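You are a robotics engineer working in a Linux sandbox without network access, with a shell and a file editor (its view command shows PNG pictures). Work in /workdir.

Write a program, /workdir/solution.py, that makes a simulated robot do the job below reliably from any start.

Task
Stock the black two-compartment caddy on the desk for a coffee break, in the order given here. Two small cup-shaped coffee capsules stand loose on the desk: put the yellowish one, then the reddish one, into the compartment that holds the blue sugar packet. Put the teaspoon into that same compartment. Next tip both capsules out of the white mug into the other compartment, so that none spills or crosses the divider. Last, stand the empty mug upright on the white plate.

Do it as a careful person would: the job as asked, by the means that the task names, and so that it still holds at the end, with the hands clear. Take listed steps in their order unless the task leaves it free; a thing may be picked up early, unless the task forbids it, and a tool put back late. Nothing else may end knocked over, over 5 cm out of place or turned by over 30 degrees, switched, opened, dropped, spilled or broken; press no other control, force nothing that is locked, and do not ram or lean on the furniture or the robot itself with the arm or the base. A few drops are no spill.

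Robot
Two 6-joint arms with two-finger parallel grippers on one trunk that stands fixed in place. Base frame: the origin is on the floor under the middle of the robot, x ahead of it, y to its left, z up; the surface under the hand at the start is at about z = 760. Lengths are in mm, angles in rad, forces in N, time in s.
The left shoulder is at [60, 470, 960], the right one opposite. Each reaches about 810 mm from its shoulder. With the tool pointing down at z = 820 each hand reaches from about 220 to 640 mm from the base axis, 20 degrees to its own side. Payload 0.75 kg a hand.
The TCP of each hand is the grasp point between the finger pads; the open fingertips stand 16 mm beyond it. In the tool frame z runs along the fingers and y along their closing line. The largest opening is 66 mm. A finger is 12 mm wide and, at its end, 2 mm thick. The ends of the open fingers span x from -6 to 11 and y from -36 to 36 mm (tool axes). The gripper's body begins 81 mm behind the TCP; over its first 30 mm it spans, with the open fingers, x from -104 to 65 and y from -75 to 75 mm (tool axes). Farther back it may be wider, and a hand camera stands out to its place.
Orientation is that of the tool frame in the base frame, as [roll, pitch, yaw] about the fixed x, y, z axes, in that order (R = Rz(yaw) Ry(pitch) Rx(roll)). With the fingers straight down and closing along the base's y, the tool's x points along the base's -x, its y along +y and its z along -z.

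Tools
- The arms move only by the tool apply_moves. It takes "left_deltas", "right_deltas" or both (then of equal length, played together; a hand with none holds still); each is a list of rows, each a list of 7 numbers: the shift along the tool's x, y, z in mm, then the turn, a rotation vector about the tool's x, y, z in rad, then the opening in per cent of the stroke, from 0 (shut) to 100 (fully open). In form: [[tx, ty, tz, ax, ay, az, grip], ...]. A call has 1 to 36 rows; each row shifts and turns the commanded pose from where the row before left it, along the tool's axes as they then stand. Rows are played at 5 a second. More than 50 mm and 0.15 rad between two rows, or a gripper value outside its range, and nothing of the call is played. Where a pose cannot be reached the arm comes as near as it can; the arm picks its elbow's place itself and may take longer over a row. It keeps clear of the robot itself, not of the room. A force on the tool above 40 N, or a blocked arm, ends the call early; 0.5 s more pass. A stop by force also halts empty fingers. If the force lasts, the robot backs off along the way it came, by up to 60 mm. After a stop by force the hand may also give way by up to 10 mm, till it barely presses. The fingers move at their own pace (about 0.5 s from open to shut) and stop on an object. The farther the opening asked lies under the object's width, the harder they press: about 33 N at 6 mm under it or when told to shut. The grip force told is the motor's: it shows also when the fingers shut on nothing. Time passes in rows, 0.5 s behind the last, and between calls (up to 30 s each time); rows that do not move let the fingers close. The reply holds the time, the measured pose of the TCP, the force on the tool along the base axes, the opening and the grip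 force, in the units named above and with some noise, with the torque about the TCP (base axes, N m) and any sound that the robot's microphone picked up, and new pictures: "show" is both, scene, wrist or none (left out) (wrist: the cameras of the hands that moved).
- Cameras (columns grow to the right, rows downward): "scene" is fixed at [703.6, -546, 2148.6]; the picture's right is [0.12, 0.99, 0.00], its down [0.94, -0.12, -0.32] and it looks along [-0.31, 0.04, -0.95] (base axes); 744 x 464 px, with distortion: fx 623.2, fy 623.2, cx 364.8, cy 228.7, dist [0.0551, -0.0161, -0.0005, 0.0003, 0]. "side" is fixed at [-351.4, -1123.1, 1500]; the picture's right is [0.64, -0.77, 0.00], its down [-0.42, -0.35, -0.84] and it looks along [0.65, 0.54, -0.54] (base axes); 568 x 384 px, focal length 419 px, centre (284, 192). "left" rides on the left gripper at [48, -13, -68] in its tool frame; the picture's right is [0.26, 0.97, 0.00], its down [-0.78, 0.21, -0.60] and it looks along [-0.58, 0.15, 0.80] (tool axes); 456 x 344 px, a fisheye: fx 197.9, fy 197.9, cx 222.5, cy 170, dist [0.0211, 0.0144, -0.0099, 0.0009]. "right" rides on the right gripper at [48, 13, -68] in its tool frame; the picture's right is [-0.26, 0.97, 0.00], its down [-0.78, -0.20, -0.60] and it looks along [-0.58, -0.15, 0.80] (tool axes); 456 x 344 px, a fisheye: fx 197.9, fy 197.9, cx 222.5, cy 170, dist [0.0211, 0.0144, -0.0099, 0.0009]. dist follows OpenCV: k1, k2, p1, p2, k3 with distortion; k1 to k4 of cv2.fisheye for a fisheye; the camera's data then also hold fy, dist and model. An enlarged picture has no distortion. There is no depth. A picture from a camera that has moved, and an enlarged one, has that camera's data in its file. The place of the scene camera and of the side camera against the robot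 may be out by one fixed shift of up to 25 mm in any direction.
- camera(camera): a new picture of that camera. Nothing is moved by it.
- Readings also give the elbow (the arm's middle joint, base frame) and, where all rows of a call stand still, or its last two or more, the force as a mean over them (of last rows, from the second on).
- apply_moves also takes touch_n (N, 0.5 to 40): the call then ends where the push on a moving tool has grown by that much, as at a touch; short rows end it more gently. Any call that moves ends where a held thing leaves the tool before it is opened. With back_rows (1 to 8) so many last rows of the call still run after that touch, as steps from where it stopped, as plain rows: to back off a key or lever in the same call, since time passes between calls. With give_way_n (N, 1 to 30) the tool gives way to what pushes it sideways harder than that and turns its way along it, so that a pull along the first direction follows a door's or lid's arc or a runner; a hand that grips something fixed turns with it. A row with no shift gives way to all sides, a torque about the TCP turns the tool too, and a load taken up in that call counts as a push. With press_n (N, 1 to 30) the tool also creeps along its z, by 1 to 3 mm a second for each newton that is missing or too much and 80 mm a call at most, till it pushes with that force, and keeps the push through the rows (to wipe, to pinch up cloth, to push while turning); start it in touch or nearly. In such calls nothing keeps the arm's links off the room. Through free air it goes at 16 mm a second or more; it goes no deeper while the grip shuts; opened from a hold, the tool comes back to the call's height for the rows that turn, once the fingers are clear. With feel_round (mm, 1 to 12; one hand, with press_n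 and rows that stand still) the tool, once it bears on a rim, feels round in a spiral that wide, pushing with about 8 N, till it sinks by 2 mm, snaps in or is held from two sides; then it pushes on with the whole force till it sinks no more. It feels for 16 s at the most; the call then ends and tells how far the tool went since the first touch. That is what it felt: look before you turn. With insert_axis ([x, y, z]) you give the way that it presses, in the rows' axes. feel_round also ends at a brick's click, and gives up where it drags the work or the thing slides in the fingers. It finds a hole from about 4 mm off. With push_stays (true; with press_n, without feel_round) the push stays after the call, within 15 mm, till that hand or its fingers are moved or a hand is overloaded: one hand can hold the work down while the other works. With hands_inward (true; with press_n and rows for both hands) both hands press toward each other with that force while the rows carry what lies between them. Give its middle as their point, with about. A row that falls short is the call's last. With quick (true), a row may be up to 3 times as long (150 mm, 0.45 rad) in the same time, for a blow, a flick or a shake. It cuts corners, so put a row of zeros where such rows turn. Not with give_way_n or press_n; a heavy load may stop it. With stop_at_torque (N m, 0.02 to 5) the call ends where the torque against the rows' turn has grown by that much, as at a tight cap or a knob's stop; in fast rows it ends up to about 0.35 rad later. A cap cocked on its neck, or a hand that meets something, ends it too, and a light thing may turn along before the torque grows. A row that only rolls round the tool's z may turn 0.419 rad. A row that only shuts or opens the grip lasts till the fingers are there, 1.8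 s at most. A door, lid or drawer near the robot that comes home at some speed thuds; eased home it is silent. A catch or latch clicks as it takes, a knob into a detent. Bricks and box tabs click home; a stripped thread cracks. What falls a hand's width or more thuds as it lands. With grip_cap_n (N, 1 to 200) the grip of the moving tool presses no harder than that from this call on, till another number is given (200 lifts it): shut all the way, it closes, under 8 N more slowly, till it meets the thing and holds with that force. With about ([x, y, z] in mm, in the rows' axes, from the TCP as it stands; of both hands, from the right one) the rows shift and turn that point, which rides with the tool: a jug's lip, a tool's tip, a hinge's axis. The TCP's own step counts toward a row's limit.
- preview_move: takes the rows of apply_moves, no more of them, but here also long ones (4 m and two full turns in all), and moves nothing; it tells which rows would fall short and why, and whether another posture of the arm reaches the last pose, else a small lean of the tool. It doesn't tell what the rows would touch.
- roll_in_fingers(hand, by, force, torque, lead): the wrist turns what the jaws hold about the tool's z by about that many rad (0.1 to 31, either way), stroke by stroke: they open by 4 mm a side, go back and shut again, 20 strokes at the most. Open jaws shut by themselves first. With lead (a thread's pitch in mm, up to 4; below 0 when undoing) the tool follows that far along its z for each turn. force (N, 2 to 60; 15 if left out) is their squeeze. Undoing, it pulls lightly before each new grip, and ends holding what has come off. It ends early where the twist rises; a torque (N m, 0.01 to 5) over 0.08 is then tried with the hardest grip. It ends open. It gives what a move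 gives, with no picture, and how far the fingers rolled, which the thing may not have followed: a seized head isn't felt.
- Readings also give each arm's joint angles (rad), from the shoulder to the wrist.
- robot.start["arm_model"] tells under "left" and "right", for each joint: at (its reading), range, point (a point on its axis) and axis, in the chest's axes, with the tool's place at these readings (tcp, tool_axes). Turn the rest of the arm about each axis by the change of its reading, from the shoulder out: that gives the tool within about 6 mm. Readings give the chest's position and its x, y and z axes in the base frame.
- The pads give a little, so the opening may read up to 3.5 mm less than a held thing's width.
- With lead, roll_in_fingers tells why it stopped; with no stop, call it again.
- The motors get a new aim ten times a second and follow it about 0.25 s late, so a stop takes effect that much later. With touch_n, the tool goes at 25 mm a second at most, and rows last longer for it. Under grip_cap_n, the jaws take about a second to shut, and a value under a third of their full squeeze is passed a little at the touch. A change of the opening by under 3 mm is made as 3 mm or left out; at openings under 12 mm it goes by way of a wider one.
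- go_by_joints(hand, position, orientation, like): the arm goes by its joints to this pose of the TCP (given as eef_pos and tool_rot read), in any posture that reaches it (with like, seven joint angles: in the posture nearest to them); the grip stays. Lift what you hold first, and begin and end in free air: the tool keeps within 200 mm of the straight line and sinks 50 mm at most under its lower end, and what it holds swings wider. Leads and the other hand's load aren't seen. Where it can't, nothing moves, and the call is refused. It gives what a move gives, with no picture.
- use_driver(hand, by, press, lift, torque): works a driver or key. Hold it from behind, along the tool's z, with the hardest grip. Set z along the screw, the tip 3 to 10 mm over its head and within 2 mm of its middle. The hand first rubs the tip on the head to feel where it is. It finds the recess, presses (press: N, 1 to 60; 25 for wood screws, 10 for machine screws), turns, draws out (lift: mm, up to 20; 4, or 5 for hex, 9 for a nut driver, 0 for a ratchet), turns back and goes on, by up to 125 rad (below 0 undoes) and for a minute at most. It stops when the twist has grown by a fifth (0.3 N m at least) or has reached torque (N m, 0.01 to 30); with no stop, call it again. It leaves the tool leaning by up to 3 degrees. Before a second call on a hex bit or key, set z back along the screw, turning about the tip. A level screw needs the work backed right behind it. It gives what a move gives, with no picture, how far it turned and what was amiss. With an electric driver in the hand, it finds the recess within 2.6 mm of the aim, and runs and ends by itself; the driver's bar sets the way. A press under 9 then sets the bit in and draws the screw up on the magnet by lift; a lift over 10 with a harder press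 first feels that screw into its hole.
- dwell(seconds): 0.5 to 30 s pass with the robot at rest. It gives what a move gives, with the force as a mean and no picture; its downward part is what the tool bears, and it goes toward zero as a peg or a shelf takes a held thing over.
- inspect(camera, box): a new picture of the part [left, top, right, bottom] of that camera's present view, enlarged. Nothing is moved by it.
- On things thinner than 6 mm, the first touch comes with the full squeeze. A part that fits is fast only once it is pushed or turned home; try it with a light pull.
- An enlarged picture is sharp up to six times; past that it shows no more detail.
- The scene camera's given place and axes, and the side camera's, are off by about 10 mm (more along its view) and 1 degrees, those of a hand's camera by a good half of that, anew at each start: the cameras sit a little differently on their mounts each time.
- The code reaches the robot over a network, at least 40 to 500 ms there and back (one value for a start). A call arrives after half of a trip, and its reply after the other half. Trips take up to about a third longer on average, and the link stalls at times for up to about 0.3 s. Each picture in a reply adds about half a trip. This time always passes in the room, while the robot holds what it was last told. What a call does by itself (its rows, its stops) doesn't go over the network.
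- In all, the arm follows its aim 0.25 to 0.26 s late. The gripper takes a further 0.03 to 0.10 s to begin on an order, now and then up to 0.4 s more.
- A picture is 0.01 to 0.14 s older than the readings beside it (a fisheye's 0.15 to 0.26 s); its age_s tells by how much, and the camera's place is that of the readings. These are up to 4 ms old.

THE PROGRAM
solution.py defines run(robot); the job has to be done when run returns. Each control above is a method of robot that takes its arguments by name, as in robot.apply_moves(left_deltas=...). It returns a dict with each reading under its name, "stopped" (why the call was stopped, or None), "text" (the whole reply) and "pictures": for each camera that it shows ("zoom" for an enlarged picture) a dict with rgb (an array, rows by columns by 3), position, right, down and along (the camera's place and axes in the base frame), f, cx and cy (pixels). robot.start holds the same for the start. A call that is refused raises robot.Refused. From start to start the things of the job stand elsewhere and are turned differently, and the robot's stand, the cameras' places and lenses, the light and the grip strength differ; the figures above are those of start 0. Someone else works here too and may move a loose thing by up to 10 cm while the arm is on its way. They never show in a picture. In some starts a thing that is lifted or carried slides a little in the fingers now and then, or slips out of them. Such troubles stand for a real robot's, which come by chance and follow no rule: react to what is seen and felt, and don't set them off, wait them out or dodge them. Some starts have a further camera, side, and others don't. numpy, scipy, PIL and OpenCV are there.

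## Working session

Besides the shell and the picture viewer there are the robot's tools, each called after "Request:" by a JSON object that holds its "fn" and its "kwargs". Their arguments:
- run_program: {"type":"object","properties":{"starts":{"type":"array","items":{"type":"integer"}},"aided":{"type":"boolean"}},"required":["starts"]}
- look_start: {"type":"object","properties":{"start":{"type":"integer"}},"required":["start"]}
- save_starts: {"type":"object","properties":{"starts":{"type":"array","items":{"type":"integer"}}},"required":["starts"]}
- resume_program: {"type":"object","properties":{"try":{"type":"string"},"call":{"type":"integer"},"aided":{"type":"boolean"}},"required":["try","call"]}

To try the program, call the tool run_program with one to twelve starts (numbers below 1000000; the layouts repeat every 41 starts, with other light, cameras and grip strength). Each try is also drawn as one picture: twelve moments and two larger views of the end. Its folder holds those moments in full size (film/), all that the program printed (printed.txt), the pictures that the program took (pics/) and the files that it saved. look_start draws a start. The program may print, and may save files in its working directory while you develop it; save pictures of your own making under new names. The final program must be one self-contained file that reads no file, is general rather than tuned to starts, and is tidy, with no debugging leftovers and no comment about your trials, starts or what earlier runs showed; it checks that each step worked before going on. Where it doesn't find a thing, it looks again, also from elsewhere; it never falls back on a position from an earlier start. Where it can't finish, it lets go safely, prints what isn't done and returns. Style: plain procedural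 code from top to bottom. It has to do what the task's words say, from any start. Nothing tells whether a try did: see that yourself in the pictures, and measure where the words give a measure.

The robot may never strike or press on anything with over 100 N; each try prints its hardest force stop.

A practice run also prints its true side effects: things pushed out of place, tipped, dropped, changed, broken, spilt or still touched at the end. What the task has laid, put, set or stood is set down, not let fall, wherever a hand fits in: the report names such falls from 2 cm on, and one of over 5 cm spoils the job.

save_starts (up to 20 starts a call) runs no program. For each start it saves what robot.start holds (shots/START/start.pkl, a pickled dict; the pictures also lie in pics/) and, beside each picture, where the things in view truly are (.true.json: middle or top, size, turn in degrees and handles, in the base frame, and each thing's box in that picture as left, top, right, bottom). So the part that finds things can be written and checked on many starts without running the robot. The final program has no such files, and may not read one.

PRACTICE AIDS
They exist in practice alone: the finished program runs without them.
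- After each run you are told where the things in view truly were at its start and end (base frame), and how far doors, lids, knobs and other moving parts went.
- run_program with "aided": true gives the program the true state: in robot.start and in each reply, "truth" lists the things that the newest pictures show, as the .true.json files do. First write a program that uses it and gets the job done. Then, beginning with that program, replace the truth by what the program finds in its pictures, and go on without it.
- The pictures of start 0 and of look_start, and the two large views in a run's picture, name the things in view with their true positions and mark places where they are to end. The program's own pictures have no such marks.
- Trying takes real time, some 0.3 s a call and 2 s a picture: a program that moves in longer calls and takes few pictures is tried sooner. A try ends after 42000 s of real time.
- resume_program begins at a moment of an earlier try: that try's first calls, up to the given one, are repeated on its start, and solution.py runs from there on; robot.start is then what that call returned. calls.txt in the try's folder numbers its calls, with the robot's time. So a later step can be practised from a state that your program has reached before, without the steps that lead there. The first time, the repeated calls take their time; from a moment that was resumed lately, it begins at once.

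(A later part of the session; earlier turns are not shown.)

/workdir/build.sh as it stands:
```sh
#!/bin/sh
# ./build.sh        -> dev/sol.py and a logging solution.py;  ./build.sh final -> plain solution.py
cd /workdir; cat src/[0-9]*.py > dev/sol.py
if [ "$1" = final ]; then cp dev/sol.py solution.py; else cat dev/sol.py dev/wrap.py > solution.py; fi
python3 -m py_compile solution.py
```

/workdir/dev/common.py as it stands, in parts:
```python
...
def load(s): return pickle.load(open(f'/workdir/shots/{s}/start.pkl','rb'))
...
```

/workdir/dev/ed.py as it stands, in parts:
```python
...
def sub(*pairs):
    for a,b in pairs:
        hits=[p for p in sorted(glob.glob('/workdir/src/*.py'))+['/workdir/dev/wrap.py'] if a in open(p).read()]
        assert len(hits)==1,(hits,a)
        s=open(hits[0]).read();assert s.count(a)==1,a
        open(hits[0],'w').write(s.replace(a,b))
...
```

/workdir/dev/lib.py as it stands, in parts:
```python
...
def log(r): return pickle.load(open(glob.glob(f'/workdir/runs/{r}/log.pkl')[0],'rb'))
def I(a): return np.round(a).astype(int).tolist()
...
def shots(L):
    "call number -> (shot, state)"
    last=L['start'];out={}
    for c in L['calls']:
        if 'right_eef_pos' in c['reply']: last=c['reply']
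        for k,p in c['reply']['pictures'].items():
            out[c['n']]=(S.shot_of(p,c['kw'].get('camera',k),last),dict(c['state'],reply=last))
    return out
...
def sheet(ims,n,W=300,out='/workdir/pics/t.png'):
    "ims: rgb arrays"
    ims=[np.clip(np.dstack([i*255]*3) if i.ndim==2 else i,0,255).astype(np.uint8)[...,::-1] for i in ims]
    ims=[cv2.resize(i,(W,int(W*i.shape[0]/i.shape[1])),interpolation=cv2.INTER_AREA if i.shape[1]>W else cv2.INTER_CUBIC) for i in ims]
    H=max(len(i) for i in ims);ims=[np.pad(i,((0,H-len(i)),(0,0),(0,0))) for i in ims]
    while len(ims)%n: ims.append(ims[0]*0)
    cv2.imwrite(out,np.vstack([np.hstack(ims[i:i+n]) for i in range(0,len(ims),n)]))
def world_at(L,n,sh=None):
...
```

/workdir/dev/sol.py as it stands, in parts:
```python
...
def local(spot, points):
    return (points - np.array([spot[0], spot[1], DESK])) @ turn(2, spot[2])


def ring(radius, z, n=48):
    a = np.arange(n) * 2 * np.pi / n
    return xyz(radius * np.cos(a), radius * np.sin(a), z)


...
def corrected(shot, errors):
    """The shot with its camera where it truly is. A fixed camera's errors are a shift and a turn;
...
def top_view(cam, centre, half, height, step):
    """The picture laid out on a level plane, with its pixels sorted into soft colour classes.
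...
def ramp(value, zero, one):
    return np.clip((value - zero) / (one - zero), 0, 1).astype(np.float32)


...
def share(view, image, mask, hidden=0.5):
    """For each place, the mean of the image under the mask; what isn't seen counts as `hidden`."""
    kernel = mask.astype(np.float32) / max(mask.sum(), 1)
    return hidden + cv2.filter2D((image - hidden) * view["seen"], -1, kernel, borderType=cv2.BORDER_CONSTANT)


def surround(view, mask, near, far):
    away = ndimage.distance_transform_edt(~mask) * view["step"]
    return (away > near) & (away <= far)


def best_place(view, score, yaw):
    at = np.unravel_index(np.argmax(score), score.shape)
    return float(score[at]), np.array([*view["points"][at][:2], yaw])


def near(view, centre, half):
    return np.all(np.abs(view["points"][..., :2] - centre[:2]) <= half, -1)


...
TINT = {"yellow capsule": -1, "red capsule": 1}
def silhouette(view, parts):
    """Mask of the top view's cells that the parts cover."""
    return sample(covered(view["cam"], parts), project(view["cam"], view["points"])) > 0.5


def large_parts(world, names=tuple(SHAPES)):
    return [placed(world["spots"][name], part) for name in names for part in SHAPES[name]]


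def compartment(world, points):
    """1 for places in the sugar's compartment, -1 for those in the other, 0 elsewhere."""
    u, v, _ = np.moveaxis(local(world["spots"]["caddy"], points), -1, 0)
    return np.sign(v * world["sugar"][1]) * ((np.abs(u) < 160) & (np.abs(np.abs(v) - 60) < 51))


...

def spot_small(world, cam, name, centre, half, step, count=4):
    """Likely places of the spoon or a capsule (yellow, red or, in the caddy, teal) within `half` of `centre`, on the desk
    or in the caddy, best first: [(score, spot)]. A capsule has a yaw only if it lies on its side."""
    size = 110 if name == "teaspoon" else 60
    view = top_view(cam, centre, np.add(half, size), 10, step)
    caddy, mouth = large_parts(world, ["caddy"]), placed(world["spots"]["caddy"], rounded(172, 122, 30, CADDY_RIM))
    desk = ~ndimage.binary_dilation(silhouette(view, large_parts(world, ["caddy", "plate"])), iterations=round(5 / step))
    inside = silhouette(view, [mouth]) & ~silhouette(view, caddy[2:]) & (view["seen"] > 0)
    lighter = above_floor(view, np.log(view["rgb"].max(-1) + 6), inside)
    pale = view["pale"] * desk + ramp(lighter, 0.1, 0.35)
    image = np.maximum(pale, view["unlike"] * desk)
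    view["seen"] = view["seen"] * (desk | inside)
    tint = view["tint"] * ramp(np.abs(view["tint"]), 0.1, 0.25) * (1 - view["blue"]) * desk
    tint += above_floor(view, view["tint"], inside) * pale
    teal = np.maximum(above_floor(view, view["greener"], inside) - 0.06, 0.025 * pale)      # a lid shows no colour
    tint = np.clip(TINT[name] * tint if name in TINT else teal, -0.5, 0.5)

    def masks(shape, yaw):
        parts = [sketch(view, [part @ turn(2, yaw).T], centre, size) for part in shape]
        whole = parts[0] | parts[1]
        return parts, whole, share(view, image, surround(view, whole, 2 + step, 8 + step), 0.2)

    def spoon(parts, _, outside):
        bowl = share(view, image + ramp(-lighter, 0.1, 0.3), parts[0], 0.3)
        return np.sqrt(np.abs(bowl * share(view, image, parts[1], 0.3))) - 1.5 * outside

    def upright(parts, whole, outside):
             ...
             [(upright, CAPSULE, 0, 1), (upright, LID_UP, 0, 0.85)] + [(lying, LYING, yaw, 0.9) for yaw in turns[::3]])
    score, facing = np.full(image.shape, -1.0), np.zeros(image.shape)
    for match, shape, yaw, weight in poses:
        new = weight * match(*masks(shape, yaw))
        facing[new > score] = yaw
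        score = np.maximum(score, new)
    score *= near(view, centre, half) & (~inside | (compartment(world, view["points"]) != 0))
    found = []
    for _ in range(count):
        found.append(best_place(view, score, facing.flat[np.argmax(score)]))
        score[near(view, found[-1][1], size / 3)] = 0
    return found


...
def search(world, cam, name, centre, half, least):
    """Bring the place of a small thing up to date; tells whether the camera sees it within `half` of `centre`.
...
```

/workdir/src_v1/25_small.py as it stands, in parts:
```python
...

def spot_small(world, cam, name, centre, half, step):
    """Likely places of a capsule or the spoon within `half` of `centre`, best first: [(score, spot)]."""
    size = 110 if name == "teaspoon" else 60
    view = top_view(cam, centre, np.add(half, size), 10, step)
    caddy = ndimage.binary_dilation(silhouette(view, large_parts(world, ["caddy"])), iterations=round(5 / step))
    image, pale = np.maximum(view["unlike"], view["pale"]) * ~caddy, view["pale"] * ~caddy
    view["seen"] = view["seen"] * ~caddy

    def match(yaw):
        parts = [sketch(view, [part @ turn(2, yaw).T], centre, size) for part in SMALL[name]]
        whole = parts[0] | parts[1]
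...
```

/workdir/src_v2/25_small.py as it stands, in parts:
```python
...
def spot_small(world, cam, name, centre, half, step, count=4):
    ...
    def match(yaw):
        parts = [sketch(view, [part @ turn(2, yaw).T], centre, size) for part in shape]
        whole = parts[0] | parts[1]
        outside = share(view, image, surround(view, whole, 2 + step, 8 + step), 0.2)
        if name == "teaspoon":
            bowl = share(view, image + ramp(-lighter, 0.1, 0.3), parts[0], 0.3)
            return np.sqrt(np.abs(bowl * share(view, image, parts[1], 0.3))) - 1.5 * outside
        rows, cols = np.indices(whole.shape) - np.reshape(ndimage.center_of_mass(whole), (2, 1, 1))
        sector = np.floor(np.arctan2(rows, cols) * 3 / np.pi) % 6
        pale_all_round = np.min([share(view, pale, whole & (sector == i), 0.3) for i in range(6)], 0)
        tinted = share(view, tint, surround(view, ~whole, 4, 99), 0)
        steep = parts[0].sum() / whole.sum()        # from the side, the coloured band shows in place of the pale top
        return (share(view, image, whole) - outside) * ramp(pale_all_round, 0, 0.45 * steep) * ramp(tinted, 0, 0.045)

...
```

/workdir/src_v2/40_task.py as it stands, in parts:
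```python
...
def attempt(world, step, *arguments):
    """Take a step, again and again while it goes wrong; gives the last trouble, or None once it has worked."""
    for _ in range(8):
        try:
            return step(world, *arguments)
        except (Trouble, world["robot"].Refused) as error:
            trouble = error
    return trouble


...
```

View /workdir/pics/t.png

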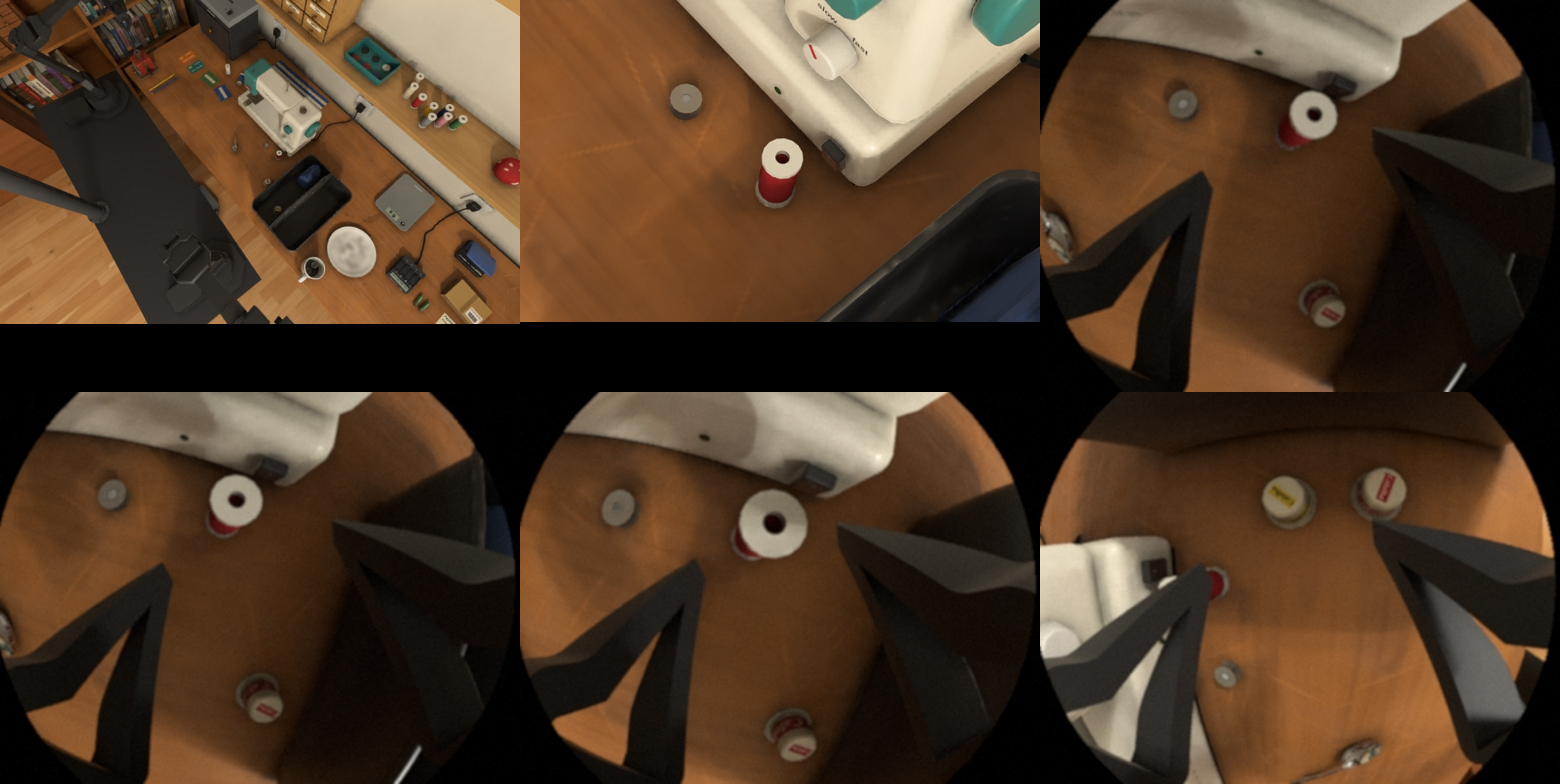

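```bash
cd /workdir/dev && cat mk_zooms.py t_zooms.py; sed -n 1,175p ../src/20_vision.py
```

```text
# collect every fine look at a small thing with the true places
from lib import *
import re
Z=[]
for f in sorted(glob.glob('../runs/%s*/log.txt'%sys.argv[1])):
    r=f.split('/')[2];L=log(r);sh=shots(L);n=0;lines=open(f).read().split('\n');coarse=[];k=0;dup={}
    for l in lines:
        if l[:1].isdigit(): n=int(l.split()[0]);st=l.split()[1]
        m=re.search(r'spot_small (\w+) (\w) (\S+) (\[.*\])',l)
        if not m or m[1] not in('red','yel'): continue
        if m[3]=='2.5': coarse=eval(m[4]);k=0
        elif k<len(coarse):
            s,w=sh[n];w.pop('reply',0);at=np.r_[S.placed(w['spots']['caddy'],[*coarse[k][1:],0])[:2],0]
            key=(m[1],m[2],st[:8],*np.round(np.array(coarse[k][1:])/20));dup[key]=dup.get(key,0)+1
            T=[t for t in L['calls'][n-1]['reply'].get('truth',[]) if t['name']=='coffee capsule' and np.hypot(*(t['centre'][:2]-at[:2]))<20]
            if dup[key]<=(1 if m[2]=='s' else 5): Z.append(dict(r=r,n=n,name=m[1],shot=s,w=w,at=at,uv=coarse[k][1:],old=(eval(m[4]) or [[0]])[0][0],T=T))
            k+=1
pickle.dump(Z,open('/tmp/zooms.pkl','wb'));print(len(Z))
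from lib import *
from collections import defaultdict
from multiprocessing import Pool
Z=pickle.load(open('/tmp/zooms.pkl','rb'))
def one(i):
    z=Z[i];name=[n for n in S.SMALL if n.startswith(z['name'])][0];w=z['w']
    sc,sp=S.spot_small(w,S.corrected(z['shot'],w['errors']),name,z['at'],15,1.)[0]
    u,v=z['uv'];kind=('true%d'%(z['T'][0]['tilt']//50) if z['T'] else 'spool' if abs(u-80)<30 and abs(v-215)<45 else 'false')+('-in' if S.compartment(w,z['at']) else '')
    return (kind,z['name'],z['shot']['source'][0].replace('l','r')),(sc,sp[2]!=0,np.hypot(*(z['T'][0]['centre'][:2]-sp[:2])) if z['T'] else 0,z['r'][1:3]+'_'+z['r'][9:]+':%d'%z['n'],round(np.degrees(sp[2])))
R=defaultdict(list)
for k,v in Pool(2).imap(one,range(len(Z))): R[k].append(v)
for k in sorted(R):
    v=sorted(R[k],reverse=k[0][0]!='t');print(*k,len(v),'err%.0f'%max(a[2] for a in v),'med%.2f'%v[len(v)//2][0],'lying',sum(a[1] for a in v),*['%.2f%s@%s'%(a[0],'L%d'%a[4]*int(a[1]),a[3]) for a in v[:3]])
# ---------------------------------------------------------------- shapes, each a list of convex parts

def finger_parts(gap):
    """The tapered ends of both fingers, tool frame."""
    end = np.vstack([oblong(-1.7, 8.8, 0, 2, 16), oblong(-19.7, 17.8, 4.5, 23, -34)])
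    return [(end + [0, gap / 2, 0]) * [1, side, 1] for side in (-1, 1)]


def arm_parts(hand, q):
    """Rough upper arm, forearm and hand, base frame."""
    tcp, axes, elbow = forward(hand, q)
    ball = np.vstack([ring(30, -30, 6), ring(42, 0, 8), ring(30, 30, 6)])
    links = [SHOULDER[hand] + ball, elbow + ball, tcp - WRIST_TO_TCP * axes[:, 2] + ball]
    gripper = np.vstack([oblong(-5, 10, -38, 38, 16), oblong(-25, 25, -78, 78, -95), oblong(-110, 65, -25, 25, -110)])
    return [np.vstack(pair) for pair in zip(links, links[1:] + [tcp + gripper @ axes.T])]


def handle_parts():
    a = np.linspace(-np.pi / 2, np.pi / 2, 7)
    cuts = [xyz(42 + np.array([25, 34, 34, 25]) * np.cos(t), [-7, -7, 7, 7],
                52 + np.array([25, 34, 34, 25]) * np.sin(t)) for t in a]
    return [np.vstack(pair) for pair in zip(cuts, cuts[1:])]


SHAPES = {
    "caddy": [np.vstack([rounded(179.5, 129.5, 35, CADDY_RIM - 0.5), rounded(179.5, 129.5, 35, CADDY_RIM - 4.5)]),
              np.vstack([rounded(176, 126, 32, CADDY_RIM - 5), rounded(162.4, 110.6, 28, 0)]),
              np.vstack([oblong(-172, 172, -4, 4, CADDY_RIM), oblong(-100, 100, -4, 4, CADDY_TOP)])],
    "plate": [np.vstack([ring(PLATE_RADIUS, PLATE_RIM), ring(60, 0)])],
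    "mug": [np.vstack([ring(MUG_RADIUS, MUG_HEIGHT - 1), ring(38, 3)])] + handle_parts(),
}
TOP = {"caddy": CADDY_RIM, "plate": PLATE_RIM, "mug": MUG_HEIGHT}
PLATFORM = np.vstack([oblong(-200, 180, -625, 625, 835), oblong(-200, 180, -625, 625, 800)])


# ---------------------------------------------------------------- cameras

def project(cam, points):
    """Pixels of points in the base frame."""
    x, y, z = np.moveaxis((points - cam["position"]) @ cam["axes"], -1, 0)
    if cam.get("model") == "fisheye":
        r = np.hypot(x, y) + 1e-9
        t = np.minimum(np.arctan2(r, z), 1.7)
        scale = t * np.polyval([*cam["dist"][::-1], 1], t * t) / r
        u, v = x * scale, y * scale
    else:
        z = np.maximum(z, 1e-3)
        u, v = np.clip(x / z, -20, 20), np.clip(y / z, -20, 20)
        if "dist" in cam:
            k1, k2, p1, p2, k3 = cam["dist"]
            r2 = np.minimum(u * u + v * v, 2)
            scale = np.polyval([k3, k2, k1, 1], r2)
            u, v = (u * scale + 2 * p1 * u * v + p2 * (r2 + 2 * u * u),
                    v * scale + 2 * p2 * u * v + p1 * (r2 + 2 * v * v))
    return np.stack([cam["cx"] + cam["f"] * u, cam["cy"] + cam.get("fy", cam["f"]) * v], -1)


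def nudged(cam, change):
    """The camera shifted by change[:3] and turned by change[3:]."""
    return dict(cam, position=cam["position"] + change[:3], axes=spin(change[3:6]) @ cam["axes"])


def shot_of(picture, source, reply):
    """A picture with what the robot read beside it."""
    axes = Rotation.from_matrix(np.stack([picture[k] for k in ("right", "down", "along")], 1)).as_matrix()
    shot = dict(picture, source=source, axes=axes, position=np.array(picture["position"], float))
    if source in SHOULDER:
        tool = Rotation.from_euler("xyz", reply[source + "_tool_rot"]).as_matrix()
        shot.update(joints=read_joints(reply, source), gap=reply[source + "_finger_gap"],
                    mount=((shot["position"] - reply[source + "_eef_pos"]) @ tool, tool.T @ axes))
    else:
        shot["arms"] = [part for hand in SHOULDER for part in arm_parts(hand, read_joints(reply, hand))]
    return shot


def corrected(shot, errors):
    """The shot with its camera where it truly is. A fixed camera's errors are a shift and a turn;
    a hand's are six joint offsets, then the shift and turn of its camera on the mount."""
    error = errors[shot["source"]]
    if shot["source"] not in SHOULDER:
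        return nudged(shot, error)
    tcp, tool, _ = forward(shot["source"], shot["joints"] + error[:6])
    return dict(shot, tcp=tcp, tool=tool, position=tcp + tool @ (shot["mount"][0] + error[6:9]),
                axes=tool @ spin(error[9:12]) @ shot["mount"][1])


def sample(image, pixels):
    pixels = np.asarray(pixels, np.float32)
    flat = pixels if pixels.ndim == 3 else pixels[None]
    values = cv2.remap(image, flat[..., 0], flat[..., 1], cv2.INTER_LINEAR)
    return values if pixels.ndim == 3 else values[0]


def outline(eye, part, step):
    """Points on the edges of a convex part that bound it as seen from the eye, clockwise."""
    rays = part - eye
    rays = rays / np.linalg.norm(rays, axis=1, keepdims=True)
    view = -UP if rays[:, 2].max() < -0.05 else rays.mean(0)
    right = np.cross(view, np.eye(3)[np.argmin(np.abs(view))])
    flat = rays @ np.stack([right, np.cross(view, right)], 1) / np.maximum(rays @ view, 0.01)[:, None]
    return along(part[cv2.convexHull(flat.astype(np.float32) * 1000, returnPoints=False)[:, 0]], step)


def covered(cam, parts):
    """Mask of the pixels that the parts cover."""
    mask = np.zeros(cam["rgb"].shape[:2], np.float32)
    for part in parts:
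        edge = outline(cam["position"], part, np.ptp(part, axis=0).max() / 25)
        cv2.fillPoly(mask, [np.round(project(cam, edge) * 8).astype(np.int32)], 1, shift=3)
    return mask


def lens_mask(cam):
    rows, cols = np.indices(cam["rgb"].shape[:2])
    reach = 1.1 * cam["f"] if cam.get("model") == "fisheye" else np.inf
    return (np.hypot(cols - cam["cx"], rows - cam["cy"]) < reach).astype(np.float32)


def open_view(cam):
    """Mask of the pixels where neither the robot nor what it holds hides the room."""
    parts = [PLATFORM] + cam.get("arms", [])
    if "tool" in cam:
        root = np.vstack([oblong(-22, 20, 3, 25, -32), oblong(-30, 29, 4, 28, -52), oblong(-30, 29, 5, 28, -64)])
        own = finger_parts(cam["gap"]) + [(root + [0, cam["gap"] / 2, 0]) * [1, side, 1] for side in (-1, 1)]
        parts += [cam["tcp"] + part @ cam["tool"].T for part in own + cam.get("held", [])]
    return cv2.erode(lens_mask(cam) * (1 - covered(cam, parts)), np.ones((7, 7)))


def top_view(cam, centre, half, height, step):
    """The picture laid out on a level plane, with its pixels sorted into soft colour classes.
    Rows run along the base's x, columns along its y."""
    half = np.broadcast_to(half, 2)
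    xs, ys = (centre[i] + step * np.arange(-(half[i] // step), half[i] // step + 1) for i in (0, 1))
    points = xyz(xs[:, None], ys[None, :], DESK + height)
    pixels = project(cam, points)
    rgb = sample(cv2.GaussianBlur(cam["rgb"].astype(np.float32), (0, 0), 0.7), pixels)
    seen = (sample(open_view(cam), pixels) > 0.99).astype(np.float32)
    return dict(colours(rgb, seen, cam["rgb"]), points=points, seen=seen, step=step, height=height, cam=cam)


def ramp(value, zero, one):
    return np.clip((value - zero) / (one - zero), 0, 1).astype(np.float32)


def colours(rgb, seen, whole):
    """Colour classes, judged against the desk's wood so that light and colour cast drop out."""
    pool = np.vstack([rgb[seen > 0], whole[::12, ::12].reshape(-1, 3)]) + 6.0
    r, g, b = pool.T
    orange = pool[(r > 1.15 * g) & (r < 2.3 * g) & (g > 1.25 * b) & (r > 40)]
    wood = np.median(orange, 0) if len(orange) else np.array([160.0, 105, 60])
    r, g, b = np.moveaxis(np.log((rgb + 6) / wood), -1, 0)
    greener, bluer = g - r, b - g
    unlike = ramp(np.hypot(1.6 * greener, bluer), 0.16, 0.38)
    dark = ramp(r, -0.45, -0.8) * unlike
    tint = (bluer - 1.22 * greener).astype(np.float32)      # zero for wood and for white; red is above, yellow below
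    blue = ramp(greener + bluer, 1.1, 1.3) * ramp(tint, -0.45, -0.3)
    grey = ramp(greener, 0.08, 0.2) * ramp(bluer, 0.05, 0.22) * ramp(tint, -0.45, -0.25) * (1 - blue)
    return dict(rgb=rgb, light=g.astype(np.float32), unlike=unlike, dark=dark, tint=tint, blue=blue, greener=greener,
                white=grey * ramp(g, -0.5, -0.15), pale=ramp(greener + bluer, 0.05, 0.6))


def sketch(view, parts, at, half):
    """Mask of how parts that stand round the point `at` would look in the top view."""
    n = int(half // view["step"])
    image = np.zeros((2 * n + 1, 2 * n + 1), np.uint8)
    eye = view["cam"]["position"] - [at[0], at[1], DESK]
    for part in parts:
        flat = eye[:2] + (part - eye)[:, :2] * ((view["height"] - eye[2]) / np.minimum(part[:, 2:] - eye[2], -5))
        hull = cv2.convexHull(np.round((flat[:, ::-1] / view["step"] + n) * 16).astype(np.int32))
        cv2.fillConvexPoly(image, hull, 1, shift=4)
    return image > 0


def share(view, image, mask, hidden=0.5):
    """For each place, the mean of the image under the mask; what isn't seen counts as `hidden`."""
```

```bash
cd /workdir/dev && cat > t184.py <<'E'
from lib import *
L=log('050_start184');sh=shots(L)
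w=world_at(L,44,sh);cam=S.corrected(sh[43][0],w['errors'])
for name in ('red capsule',):
    r=S.spot_small(w,cam,name,w['spots']['caddy'],[450,700],2.5,12)
    print([(round(s,2),I(S.local(w['spots']['caddy'],np.r_[p[:2],0])[:2]),round(p[2],1)) for s,p in r])
    print(S.spot_small(w,cam,name,np.array([444,-296,0]),15,2.5,1),S.spot_small(w,cam,name,np.array([444,-296,0]),15,1,1))
ims=[]
for n in (24,43):
    c=S.corrected(sh[n][0],w['errors'])
    v=S.top_view(c,np.array([490,-260]),110,10,1);ims+=[v['rgb']*1.5,v['pale'],np.clip(v['tint']*2+.5,0,1)]
sheet(ims,3,400)
for n in (27,29,50,52,54):
    c=S.corrected(sh[n][0],w['errors'])
    r=S.spot_small(w,c,'red capsule',np.array([570,-230,0]),200,2.5,3)
    print(n,[(round(s,2),round(S.spot_small(w,c,'red capsule',p,15,1,1)[0][0],2),I(S.local(w['spots']['caddy'],np.r_[p[:2],0])[:2]),round(p[2],1)) for s,p in r])
E
OMP_NUM_THREADS=1 python t184.py
```

```text
[(0.5, [106, 240], np.float64(0.0)), (0.46, [128, 647], np.float64(0.0)), (0.45, [470, 628], np.float64(0.0)), (0.45, [88, 655], np.float64(0.0)), (0.45, [-32, 170], np.float64(0.0)), (0.41, [396, -685], np.float64(0.0)), (0.35, [228, 680], np.float64(0.0)), (0.24, [83, 227], np.float64(0.7)), (0.23, [93, 685], np.float64(0.0)), (0.23, [232, 632], np.float64(4.0)), (0.23, [472, 295], np.float64(0.0)), (0.23, [135, 684], np.float64(0.0))]
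[(0.3495670557022095, array([ 441.5, -288.5,    0. ]))] [(0.35609686374664307, array([ 441., -289.,    0.]))]
27 [(0.52, 0.83, [-41, 165], np.float64(2.6)), (0.14, 0.25, [97, 230], np.float64(0.0)), (0.12, 0.06, [149, 211], np.float64(0.0))]
29 [(0.59, 0.74, [-30, 169], np.float64(0.0)), (0.26, 0.41, [-53, 166], np.float64(6.1)), (0.08, 0.03, [151, 210], np.float64(0.0))]
50 [(0.71, 0.59, [104, 221], np.float64(0.0)), (0.47, 0.88, [-32, 174], np.float64(0.9)), (0.21, 0.84, [-39, 152], np.float64(0.0))]
52 [(0.73, 0.61, [102, 227], np.float64(0.0)), (0.44, 0.91, [-33, 172], np.float64(0.7)), (0.09, 0.66, [-49, 151], np.float64(2.8))]
54 [(0.85, 0.73, [102, 222], np.float64(0.0)), (0.49, 0.83, [-48, 160], np.float64(3.4)), (0.27, 0.91, [-25, 174], np.float64(0.0))]
```

View /workdir/pics/t.png

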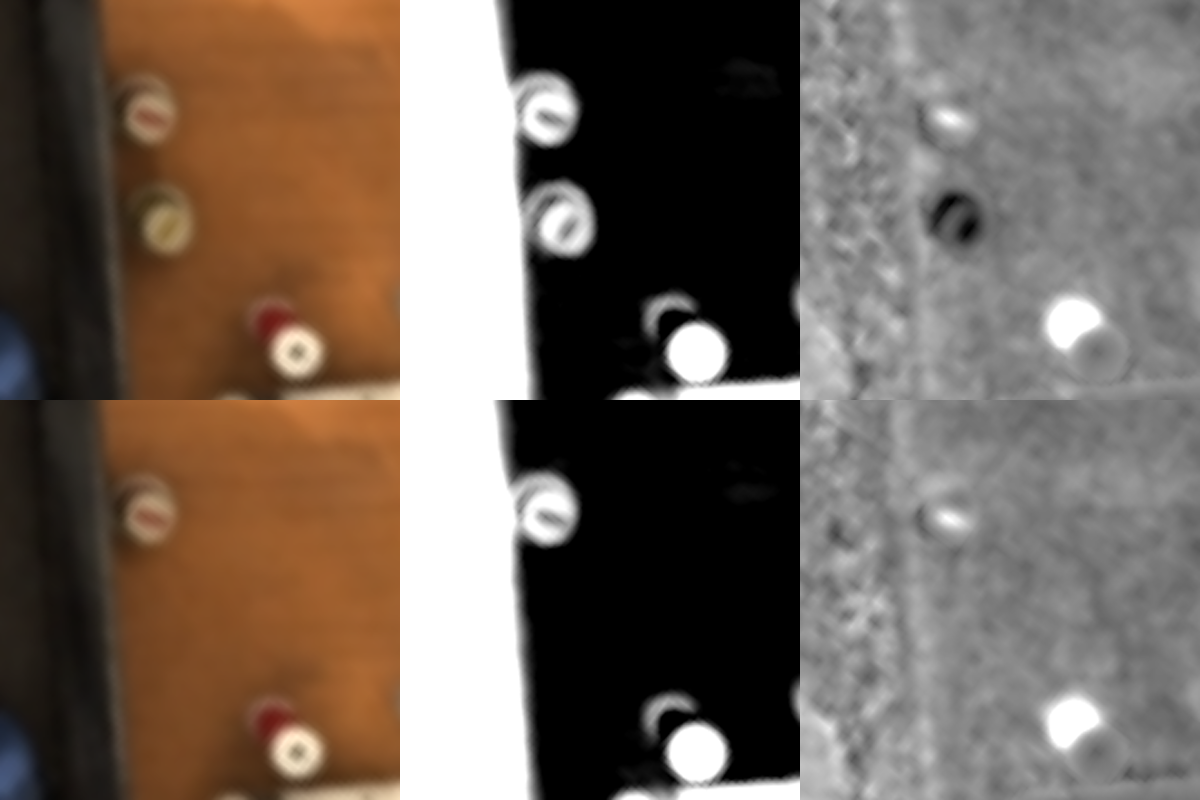

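```bash
cd /workdir/dev && export OMP_NUM_THREADS=1; time python mk_zooms.py '0[2-5][06789]' && time python t_zooms.py
```

```text
Traceback (most recent call last):
  File "/workdir/dev/mk_zooms.py", line 8, in <module>
    if l[:1].isdigit(): n=int(l.split()[0]);st=l.split()[1]
                                               ~~~~~~~~~^^^
IndexError: list index out of range

real	0m0.543s
user	0m0.466s
sys	0m0.061s
```

```bash
cd /workdir/dev && export OMP_NUM_THREADS=1; sed -i "s#for f in sorted(glob.glob('../runs/%s\*/log.txt'%sys.argv\[1\])):#for f in sorted(sum([glob.glob('../runs/%s*/log.txt'%a) for a in sys.argv[1:]],[])):#" mk_zooms.py; time python mk_zooms.py 028 029 036 037 050 && time python t_zooms.py
```

```text
448
false red r 1 err0 med1.00 lying 0 1.00@29_138:51
false red s 8 err0 med0.06 lying 1 0.44@29_144:41 0.34@50_185:46 0.14@50_185:45
false yel r 2 err0 med0.77 lying 0 0.96@50_177:29 0.77@29_123:23
false yel s 1 err0 med0.51 lying 1 0.51L76@29_144:19
false-in red r 1 err0 med0.44 lying 0 0.44@50_184:66
spool red r 3 err0 med0.61 lying 0 0.73@50_184:54 0.61@50_184:52 0.59@50_184:50
spool red s 23 err0 med0.70 lying 4 0.74@37_167:69 0.74@36_159:52 0.72@36_150:70
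true0 red r 108 err15 med0.99 lying 0 0.66@29_138:53 0.92@36_150:72 0.94@36_153:71
true0 red s 48 err19 med0.96 lying 0 0.87@29_138:56 0.91@36_148:44 0.92@29_136:38
true0 yel r 111 err15 med1.00 lying 0 0.91@28_92:37 0.91@37_163:54 0.93@50_178:29
true0 yel s 52 err18 med0.97 lying 0 0.87@36_151:25 0.89@36_152:25 0.90@37_163:52
true0-in red r 44 err15 med0.80 lying 3 0.60L280@50_182:72 0.69L316@28_92:93 0.69@29_123:63
true0-in yel r 46 err17 med0.80 lying 4 0.67L88@50_175:53 0.70L340@36_161:65 0.71L16@28_92:70
real	0m5.393s
user	0m2.521s
sys	0m2.109s

real	1m32.750s
user	2m58.855s
sys	0m0.732s
```

```bash
cd /workdir/dev && export OMP_NUM_THREADS=1; cat > t_spool.py <<'E'
from lib import *
from collections import defaultdict
Z=pickle.load(open('/tmp/zooms.pkl','rb'))
R=defaultdict(list);ims=defaultdict(list)
for z in Z:
    if z['name']!='red': continue
    w=z['w'];u,v=z['uv']
    kind=('true' if z['T'] else 'spool' if abs(u-80)<30 and abs(v-215)<45 else 'false')+('-in' if S.compartment(w,z['at']) else '')+z['shot']['source'][0].replace('l','r')
    cam=S.corrected(z['shot'],w['errors'])
    view=S.top_view(cam,z['at'],45,10,1.)
    m=S.near(view,z['at'],22)&(view['seen']>0)
    f=(np.percentile(view['light'][m],92),np.percentile(view['tint'][m],97),(view['tint'][m]>0.6).sum(),(view['tint'][m]>0.9).sum())
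    R[kind].append(f);ims[kind].append((view['rgb']*1.3,np.clip(view['tint']/1.5,0,1)))
for k in R:
    a=np.array(R[k]);print(k,len(a));print(np.round(np.percentile(a,[0,10,50,90,100],axis=0).T,2))
out=[]
for k in ('trues','spools','truer'):
    s=ims[k][::max(1,len(ims[k])//10)][:10]
    if k=='truer': s=s[:7]+ims['spoolr']
    out+=[i[0] for i in s]+[i[1] for i in s]
sheet(out,10,140)
E
python t_spool.py
```

```text
trues 48
[[  0.5    0.63   0.73   0.91   0.97]
 [  0.55   0.67   0.83   1.01   1.14]
 [ 54.    71.    97.5  136.6  177.  ]
 [ 18.    32.7   53.    83.   117.  ]]
spools 23
[[  0.98   1.05   1.11   1.19   1.25]
 [  1.27   1.28   1.44   1.52   1.54]
 [115.   137.6  169.   262.6  367.  ]
 [101.   117.4  149.   236.2  348.  ]]
truer 108
[[  0.6    0.64   0.76   0.97   1.03]
 [  0.51   0.58   0.68   0.8    0.91]
 [ 39.    54.7   80.   105.3  144.  ]
 [  0.     5.    21.    42.9   62.  ]]
true-inr 44
[[  -0.35    0.52    0.81    1.16    1.22]
 [   0.45    0.56    0.7     0.9     1.36]
 [  32.     51.9    77.     99.   1964.  ]
 [   4.     10.5    31.5    61.1   209.  ]]
falses 8
[[  -0.53   -0.18    0.4     0.69    0.69]
 [   0.18    0.2     0.27    0.84    0.87]
 [   0.      0.      0.   1056.4  1104.  ]
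 [   0.      0.      0.      1.8     6.  ]]
falser 1
[[ 0.8   0.8   0.8   0.8   0.8 ]
 [ 0.67  0.67  0.67  0.67  0.67]
 [80.   80.   80.   80.   80.  ]
 [15.   15.   15.   15.   15.  ]]
spoolr 3
[[  1.18   1.19   1.23   1.27   1.28]
 [  1.14   1.17   1.27   1.55   1.62]
 [113.   121.2  154.   226.   244.  ]
 [ 83.    88.6  111.   177.4  194.  ]]
false-inr 1
[[  1.5   1.5   1.5   1.5   1.5]
 [  1.3   1.3   1.3   1.3   1.3]
 [123.  123.  123.  123.  123. ]
 [102.  102.  102.  102.  102. ]]
```

View /workdir/pics/t.png

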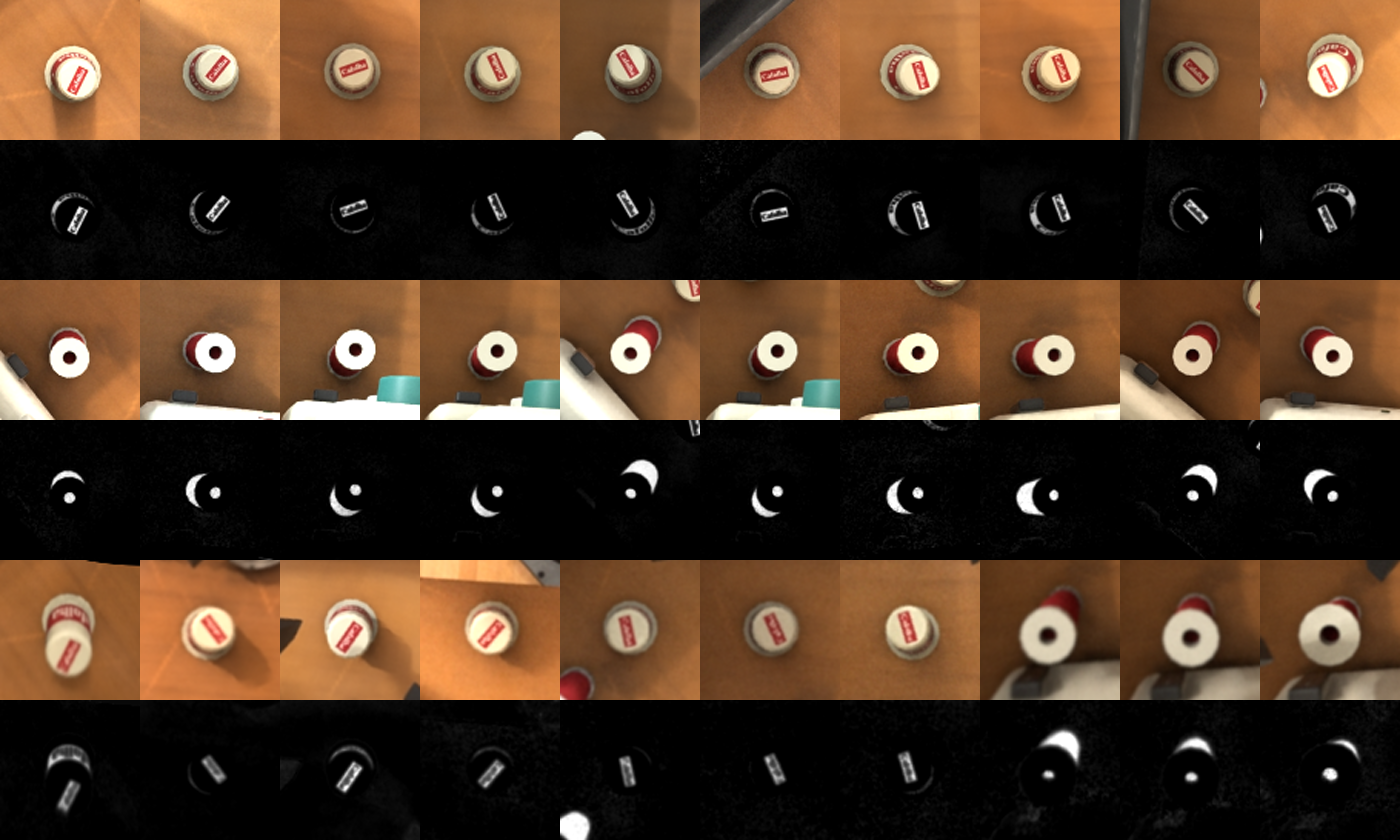

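```bash
cd /workdir/dev && export OMP_NUM_THREADS=1; cat > t_rank.py <<'E'
import glob,re,numpy as np
out={}
for f in sorted(sum([glob.glob('../runs/%s*/log.txt'%a) for a in '017 028 029 036 037 050'.split()],[])):
    lines=open(f).read().split('\n');cur=None;R=[]
    for l in lines:
        m=re.search(r'spot_small (\w+) s (\S+) (\[.*\])',l)
        if not m: continue
        if m[2]=='2.5': cur=[m[1],eval(m[3]),[]];R.append(cur)
        elif m[2]=='1.0' and cur: cur[2].append((eval(m[3]) or [[0]])[0][0])
    for n,c,z in R:
        if z and c:
            k=int(np.argmax(z))
            if k<len(c): out.setdefault(n,[]).append((c[k][0],k,z[k],f[8:11]+'_'+f[17:-8]))
for n in out:
    v=sorted(out[n]);print(n,len(v),v[:8],np.bincount([a[1] for a in v]))
E
python t_rank.py; sed -n 175,215p ../src/20_vision.py
```

```text
yel 61 [(0.52, 1, 0.91, '029_144'), (0.79, 0, 0.96, '036_161'), (0.79, 0, 0.97, '029_123'), (0.83, 0, 0.98, '050_176'), (0.83, 0, 0.99, '050_180'), (0.84, 0, 0.97, '036_138'), (0.84, 0, 0.98, '037_164'), (0.85, 0, 0.95, '029_145')] [60  1]
red 61 [(0.44, 2, 0.93, '029_144'), (0.5, 0, 0.64, '050_184'), (0.57, 1, 0.93, '037_164'), (0.62, 0, 0.92, '029_136'), (0.68, 1, 0.77, '017_117'), (0.71, 1, 0.99, '050_180'), (0.74, 0, 0.98, '037_165'), (0.74, 1, 0.96, '036_159')] [56  4  1]
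tea 80 [(0.49, 3, 0.42, '029_144'), (0.49, 3, 0.44, '029_144'), (0.49, 3, 0.45, '029_144'), (0.5, 2, 0.44, '029_144'), (0.5, 3, 0.44, '029_144'), (0.51, 2, 0.44, '029_144'), (0.51, 2, 0.44, '029_144'), (0.51, 2, 0.46, '029_144')] [71  1  4  4]
    """For each place, the mean of the image under the mask; what isn't seen counts as `hidden`."""
    kernel = mask.astype(np.float32) / max(mask.sum(), 1)
    return hidden + cv2.filter2D((image - hidden) * view["seen"], -1, kernel, borderType=cv2.BORDER_CONSTANT)


def surround(view, mask, near, far):
    away = ndimage.distance_transform_edt(~mask) * view["step"]
    return (away > near) & (away <= far)


def best_place(view, score, yaw):
    at = np.unravel_index(np.argmax(score), score.shape)
    return float(score[at]), np.array([*view["points"][at][:2], yaw])


def near(view, centre, half):
    return np.all(np.abs(view["points"][..., :2] - centre[:2]) <= half, -1)


def spot_large(cam, name, centre, half, yaws, seen_from):
    """Rough place of the caddy or the plate by its colour and silhouette: (score, spot)."""
    size, step = (280, 6) if name == "caddy" else (130, 4)
    view = top_view(cam, centre, np.add(half, size), TOP[name], step)
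    image = view["dark"] if name == "caddy" else view["white"] * ramp(view["light"], 0.1, 0.3)
    found = []
    for yaw in yaws:
        mask = sketch(view, [part @ turn(2, yaw).T for part in SHAPES[name]], seen_from, size)
        score = ((share(view, image, mask) + share(view, image, surround(view, ~mask, 0, 20))) / 2
                 - share(view, image, surround(view, mask, 0, 4 * step)))
        found.append(best_place(view, score * near(view, centre, half), yaw))
    return max(found, key=lambda f: f[0])


def spot_mug(cam, centre, half):
    """Rough place of the mug by the bright ring of its rim: (score, spot); the yaw is its handle's."""
    view = top_view(cam, centre, np.add(half, 50), MUG_HEIGHT, 2)
    pale = np.log(view["rgb"][..., 2] + 20)
    score = 0
    for direction in ring(0.5, 0, 16)[:, :2]:
        inner, rim, outer = (tuple(-np.round(r * direction).astype(int)) for r in (26, 37.5, 46))
        bright = np.roll(pale, rim, (0, 1))
```

```bash
cd /workdir && cp -r src src_v6 && cd dev && cat ed.py && export OMP_NUM_THREADS=1 && python - <<'E'
from ed import *
sub(('''def spot_small(world, cam, name, centre, half, step, count=4):
    """Likely places of the spoon or a capsule (yellow, red or, in the caddy, teal) within `half` of `centre`, on the desk
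    or in the caddy, best first: [(score, spot)]. A capsule has a yaw only if it lies on its side."""''',
'''def spot_small(world, cam, name, centre, half, step):
    """Likely places of the spoon or a capsule (yellow, red or, in the caddy, teal) within `half` of `centre`,
    on the desk or in the caddy, best first: [(score, spot)]. A capsule has a yaw only if it lies on its side."""'''),
('''    desk = ~ndimage.binary_dilation(silhouette(view, large_parts(world, ["caddy", "plate"])), iterations=round(5 / step))
''','''    desk = ~ndimage.binary_dilation(silhouette(view, caddy + large_parts(world, ["plate"])), iterations=round(5 / step))
'''),
('''    tint = np.clip(TINT[name] * tint if name in TINT else teal, -0.5, 0.5)
''','''    tint = np.clip(TINT[name] * tint if name in TINT else teal, -0.5, 0.5)
    collar = np.min([np.roll(view["light"], (round(x), round(y)), (0, 1)) for x, y, _ in ring(9 / step, 0, 12)], 0)
    holes = ramp(collar - view["light"], 0.7, 1.4) * (name in TINT)       # a reel has one, a capsule has none
'''),
('''        return parts, whole, share(view, image, surround(view, whole, 2 + step, 8 + step), 0.2)
''','''        outside = share(view, image, surround(view, whole, 2 + step, 8 + step), 0.2)
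        return parts, whole, outside + ramp(share(view, holes, whole, 0), 0.004, 0.02)
'''),
('for _ in range(count):\n        found.append(best_place(view, score, facing','for _ in range(8):\n        found.append(best_place(view, score, facing'))
E
cd .. && ./build.sh && cd dev && time python t_zooms.py
```

```text
import glob
def sub(*pairs):
    for a,b in pairs:
        hits=[p for p in sorted(glob.glob('/workdir/src/*.py'))+['/workdir/dev/wrap.py'] if a in open(p).read()]
        assert len(hits)==1,(hits,a)
        s=open(hits[0]).read();assert s.count(a)==1,a
        open(hits[0],'w').write(s.replace(a,b))
def func(name,text):
    "replace a top-level function"
    import re
    for p in glob.glob('/workdir/src/*.py'):
        s=open(p).read();m=re.search(r'^def %s\(.*?(?=\n\n\n|\n*\Z)'%name,s,re.S|re.M)
        if m: open(p,'w').write((s[:m.start()]+text.strip('\n')+s[m.end():]) if text else s[:m.start()-3]+s[m.end():]);return
    raise KeyError(name)
false red r 1 err0 med1.00 lying 0 1.00@29_138:51
false red s 8 err0 med0.06 lying 1 0.44@29_144:41 0.34@50_185:46 0.14@50_185:45
false yel r 2 err0 med0.77 lying 0 0.96@50_177:29 0.77@29_123:23
false yel s 1 err0 med0.51 lying 1 0.51L76@29_144:19
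false-in red r 1 err0 med0.13 lying 0 0.13@50_184:66
spool red r 3 err0 med0.25 lying 3 0.28L244@50_184:52 0.25L244@50_184:50 0.18L232@50_184:54
spool red s 23 err0 med0.16 lying 23 0.28L220@50_184:44 0.27L220@29_142:39 0.25L208@36_157:69
true0 red r 108 err15 med0.99 lying 0 0.66@29_138:53 0.92@36_150:72 0.94@36_153:71
true0 red s 48 err19 med0.96 lying 0 0.87@29_138:56 0.91@36_148:44 0.92@29_136:38
true0 yel r 111 err15 med1.00 lying 0 0.91@28_92:37 0.91@37_163:54 0.93@50_178:29
true0 yel s 52 err18 med0.97 lying 0 0.87@36_151:25 0.89@36_152:25 0.90@37_163:52
true0-in red r 44 err15 med0.80 lying 3 0.60L280@50_182:72 0.69L316@28_92:93 0.69@29_123:63
true0-in yel r 46 err17 med0.80 lying 4 0.67L88@50_175:53 0.70L340@36_161:65 0.71L16@28_92:70
real	1m33.044s
user	3m2.947s
sys	0m0.677s
```

```bash
cd /workdir; grep -n "" runs/050_start180/log.txt | sed -n '/plan_mug_grasp/,$p' | grep -v "find_large\|survey" | cut -d: -f2- | cut -c1-260 | head -120
```

```text
    plan_mug_grasp cost 5.37 slack 37 [-146, -259, 69] [ 1.44  1.   -0.1  -1.04 -0.01  0.73]
110 travel<hover r t254 rows22 at[-141, -247, 146] gap65.9/0N F[-1, -2, 7]
    mug_has_slid 
111 <genexpr><shift_of
    plan_mug_grasp cost 0.11 slack 37 [-146, -258, 69] [ 1.44  1.   -0.1  -1.04 -0.01  0.73]
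112 reach<take r t256 rows4 at[-150, -256, 121] gap40.0/0N F[1, -4, 7]
113 <genexpr><shift_of
    plan_mug_grasp cost 0.11 slack 37 [-148, -256, 69] [ 1.44  1.   -0.1  -1.04 -0.01  0.73]
114 reach<take r t258 rows8 at[-147, -256, 69] gap40.0/0N F[2, -3, 6]
115 set_fingers<take r t260 rows4 at[-147, -256, 68] gap5.2/27N F[-1, 2, 4]
116 set_fingers<take r t261 rows4 at[-147, -256, 68] gap5.2/27N F[-1, 1, 5]
117 rim_edges<take
118 withdraw<take r t264 rows10 at[-146, -248, 139] gap4.2/26N F[0, 1, -14]
119 rim_edges<mug_has_slid
    mug_has_slid (True, [5, 37, 68])
    plan_pour cost 6.02 slack 10  [  3.85  -0.2  124.07  46.93 180.   -59.47  40.63]
120 travel<hover r t272 rows26 at[169, 4, 300] gap3.6/27N F[-24, 24, -11]
121 rim_edges<mug_has_slid
    mug_has_slid (False, [5, 37, 68])
122 <genexpr><shift_of
123 tip_out r t273 rows18 at[172, 2, 263] gap3.6/27N F[-18, 19, -8] STOP stopped in row 4 (right hand): the force on the tool passed its limit at 40 N (the readings are from after the stop); the commanded pose is now the measured one
124 tip_out
    TROUBLE the arm was stopped
125 withdraw<travel r t278 rows5 at[170, 4, 297] gap3.6/27N F[-14, 13, -13]
126 travel<park r t279 rows33 at[159, -22, 297] gap3.6/26N F[-22, 23, -12] STOP stopped in row 3 (right hand): the force on the tool passed its limit at 40 N (the readings are from after the stop); the commanded pose is now the measured one
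127 travel<park
    TROUBLE the arm was stopped
128 travel<park r t284 rows31 at[150, -52, 285] gap3.6/27N F[-19, 24, -12] STOP stopped in row 3 (right hand): the force on the tool passed its limit at 40 N (the readings are from after the stop); the commanded pose is now the measured one
129 travel<park
    TROUBLE the arm was stopped
130 travel<park r t294 rows31 at[-453, -273, 369] gap3.6/28N F[1, 1, 3]
    plan_pour cost 6.06 slack 10  [  3.87  -0.24 124.84  46.73 180.   -58.81  41.99]
132 travel<hover r t303 rows34 at[172, 27, 288] gap3.6/26N F[-23, 20, -10]
133 rim_edges<mug_has_slid
    mug_has_slid (False, [5, 37, 68])
134 <genexpr><shift_of
135 tip_out r t304 rows19 at[172, 9, 277] gap3.6/27N F[-24, 24, -10] STOP stopped in row 4 (right hand): the force on the tool passed its limit at 40 N (the readings are from after the stop); the commanded pose is now the measured one
136 tip_out
    TROUBLE the arm was stopped
137 withdraw<travel r t308 rows4 at[173, 27, 279] gap3.6/27N F[-26, 24, -12]
138 travel<park r t310 rows33 at[169, 10, 261] gap3.6/27N F[-18, 19, -10] STOP stopped in row 3 (right hand): the force on the tool passed its limit at 40 N (the readings are from after the stop); the commanded pose is now the measured one
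139 travel<park
    TROUBLE the arm was stopped
140 travel<clear_hands r t314 rows30 at[163, -7, 247] gap3.6/27N F[-20, 21, -9] STOP stopped in row 3 (right hand): the force on the tool passed its limit at 40 N (the readings are from after the stop); the commanded pose is now the measured one
141 travel<clear_hands
    TROUBLE the arm was stopped
142 travel<clear_hands r t319 rows26 at[158, -38, 238] gap3.6/27N F[-20, 23, -9] STOP stopped in row 4 (right hand): the force on the tool passed its limit at 40 N (the readings are from after the stop); the commanded pose is now the measured one
143 travel<clear_hands
    TROUBLE the arm was stopped
144 travel<clear_hands r t323 rows25 at[151, -68, 236] gap3.6/28N F[-2, 4, 1] STOP stopped in row 4 (right hand): the force on the tool passed its limit at 40 N (the readings are from after the stop); the commanded pose is now the measured one
145 travel<clear_hands
    TROUBLE the arm was stopped
146 travel<clear_hands r t327 rows26 at[137, -90, 220] gap3.6/27N F[-16, 22, -8] STOP stopped in row 3 (right hand): the force on the tool passed its limit at 40 N (the readings are from after the stop); the commanded pose is now the measured one
147 travel<clear_hands
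    TROUBLE the arm was stopped
148 travel<clear_hands r t332 rows23 at[127, -94, 212] gap3.6/27N F[-13, 16, -8] STOP stopped in row 3 (right hand): the force on the tool passed its limit at 40 N (the readings are from after the stop); the commanded pose is now the measured one
149 travel<clear_hands
    TROUBLE the arm was stopped
```

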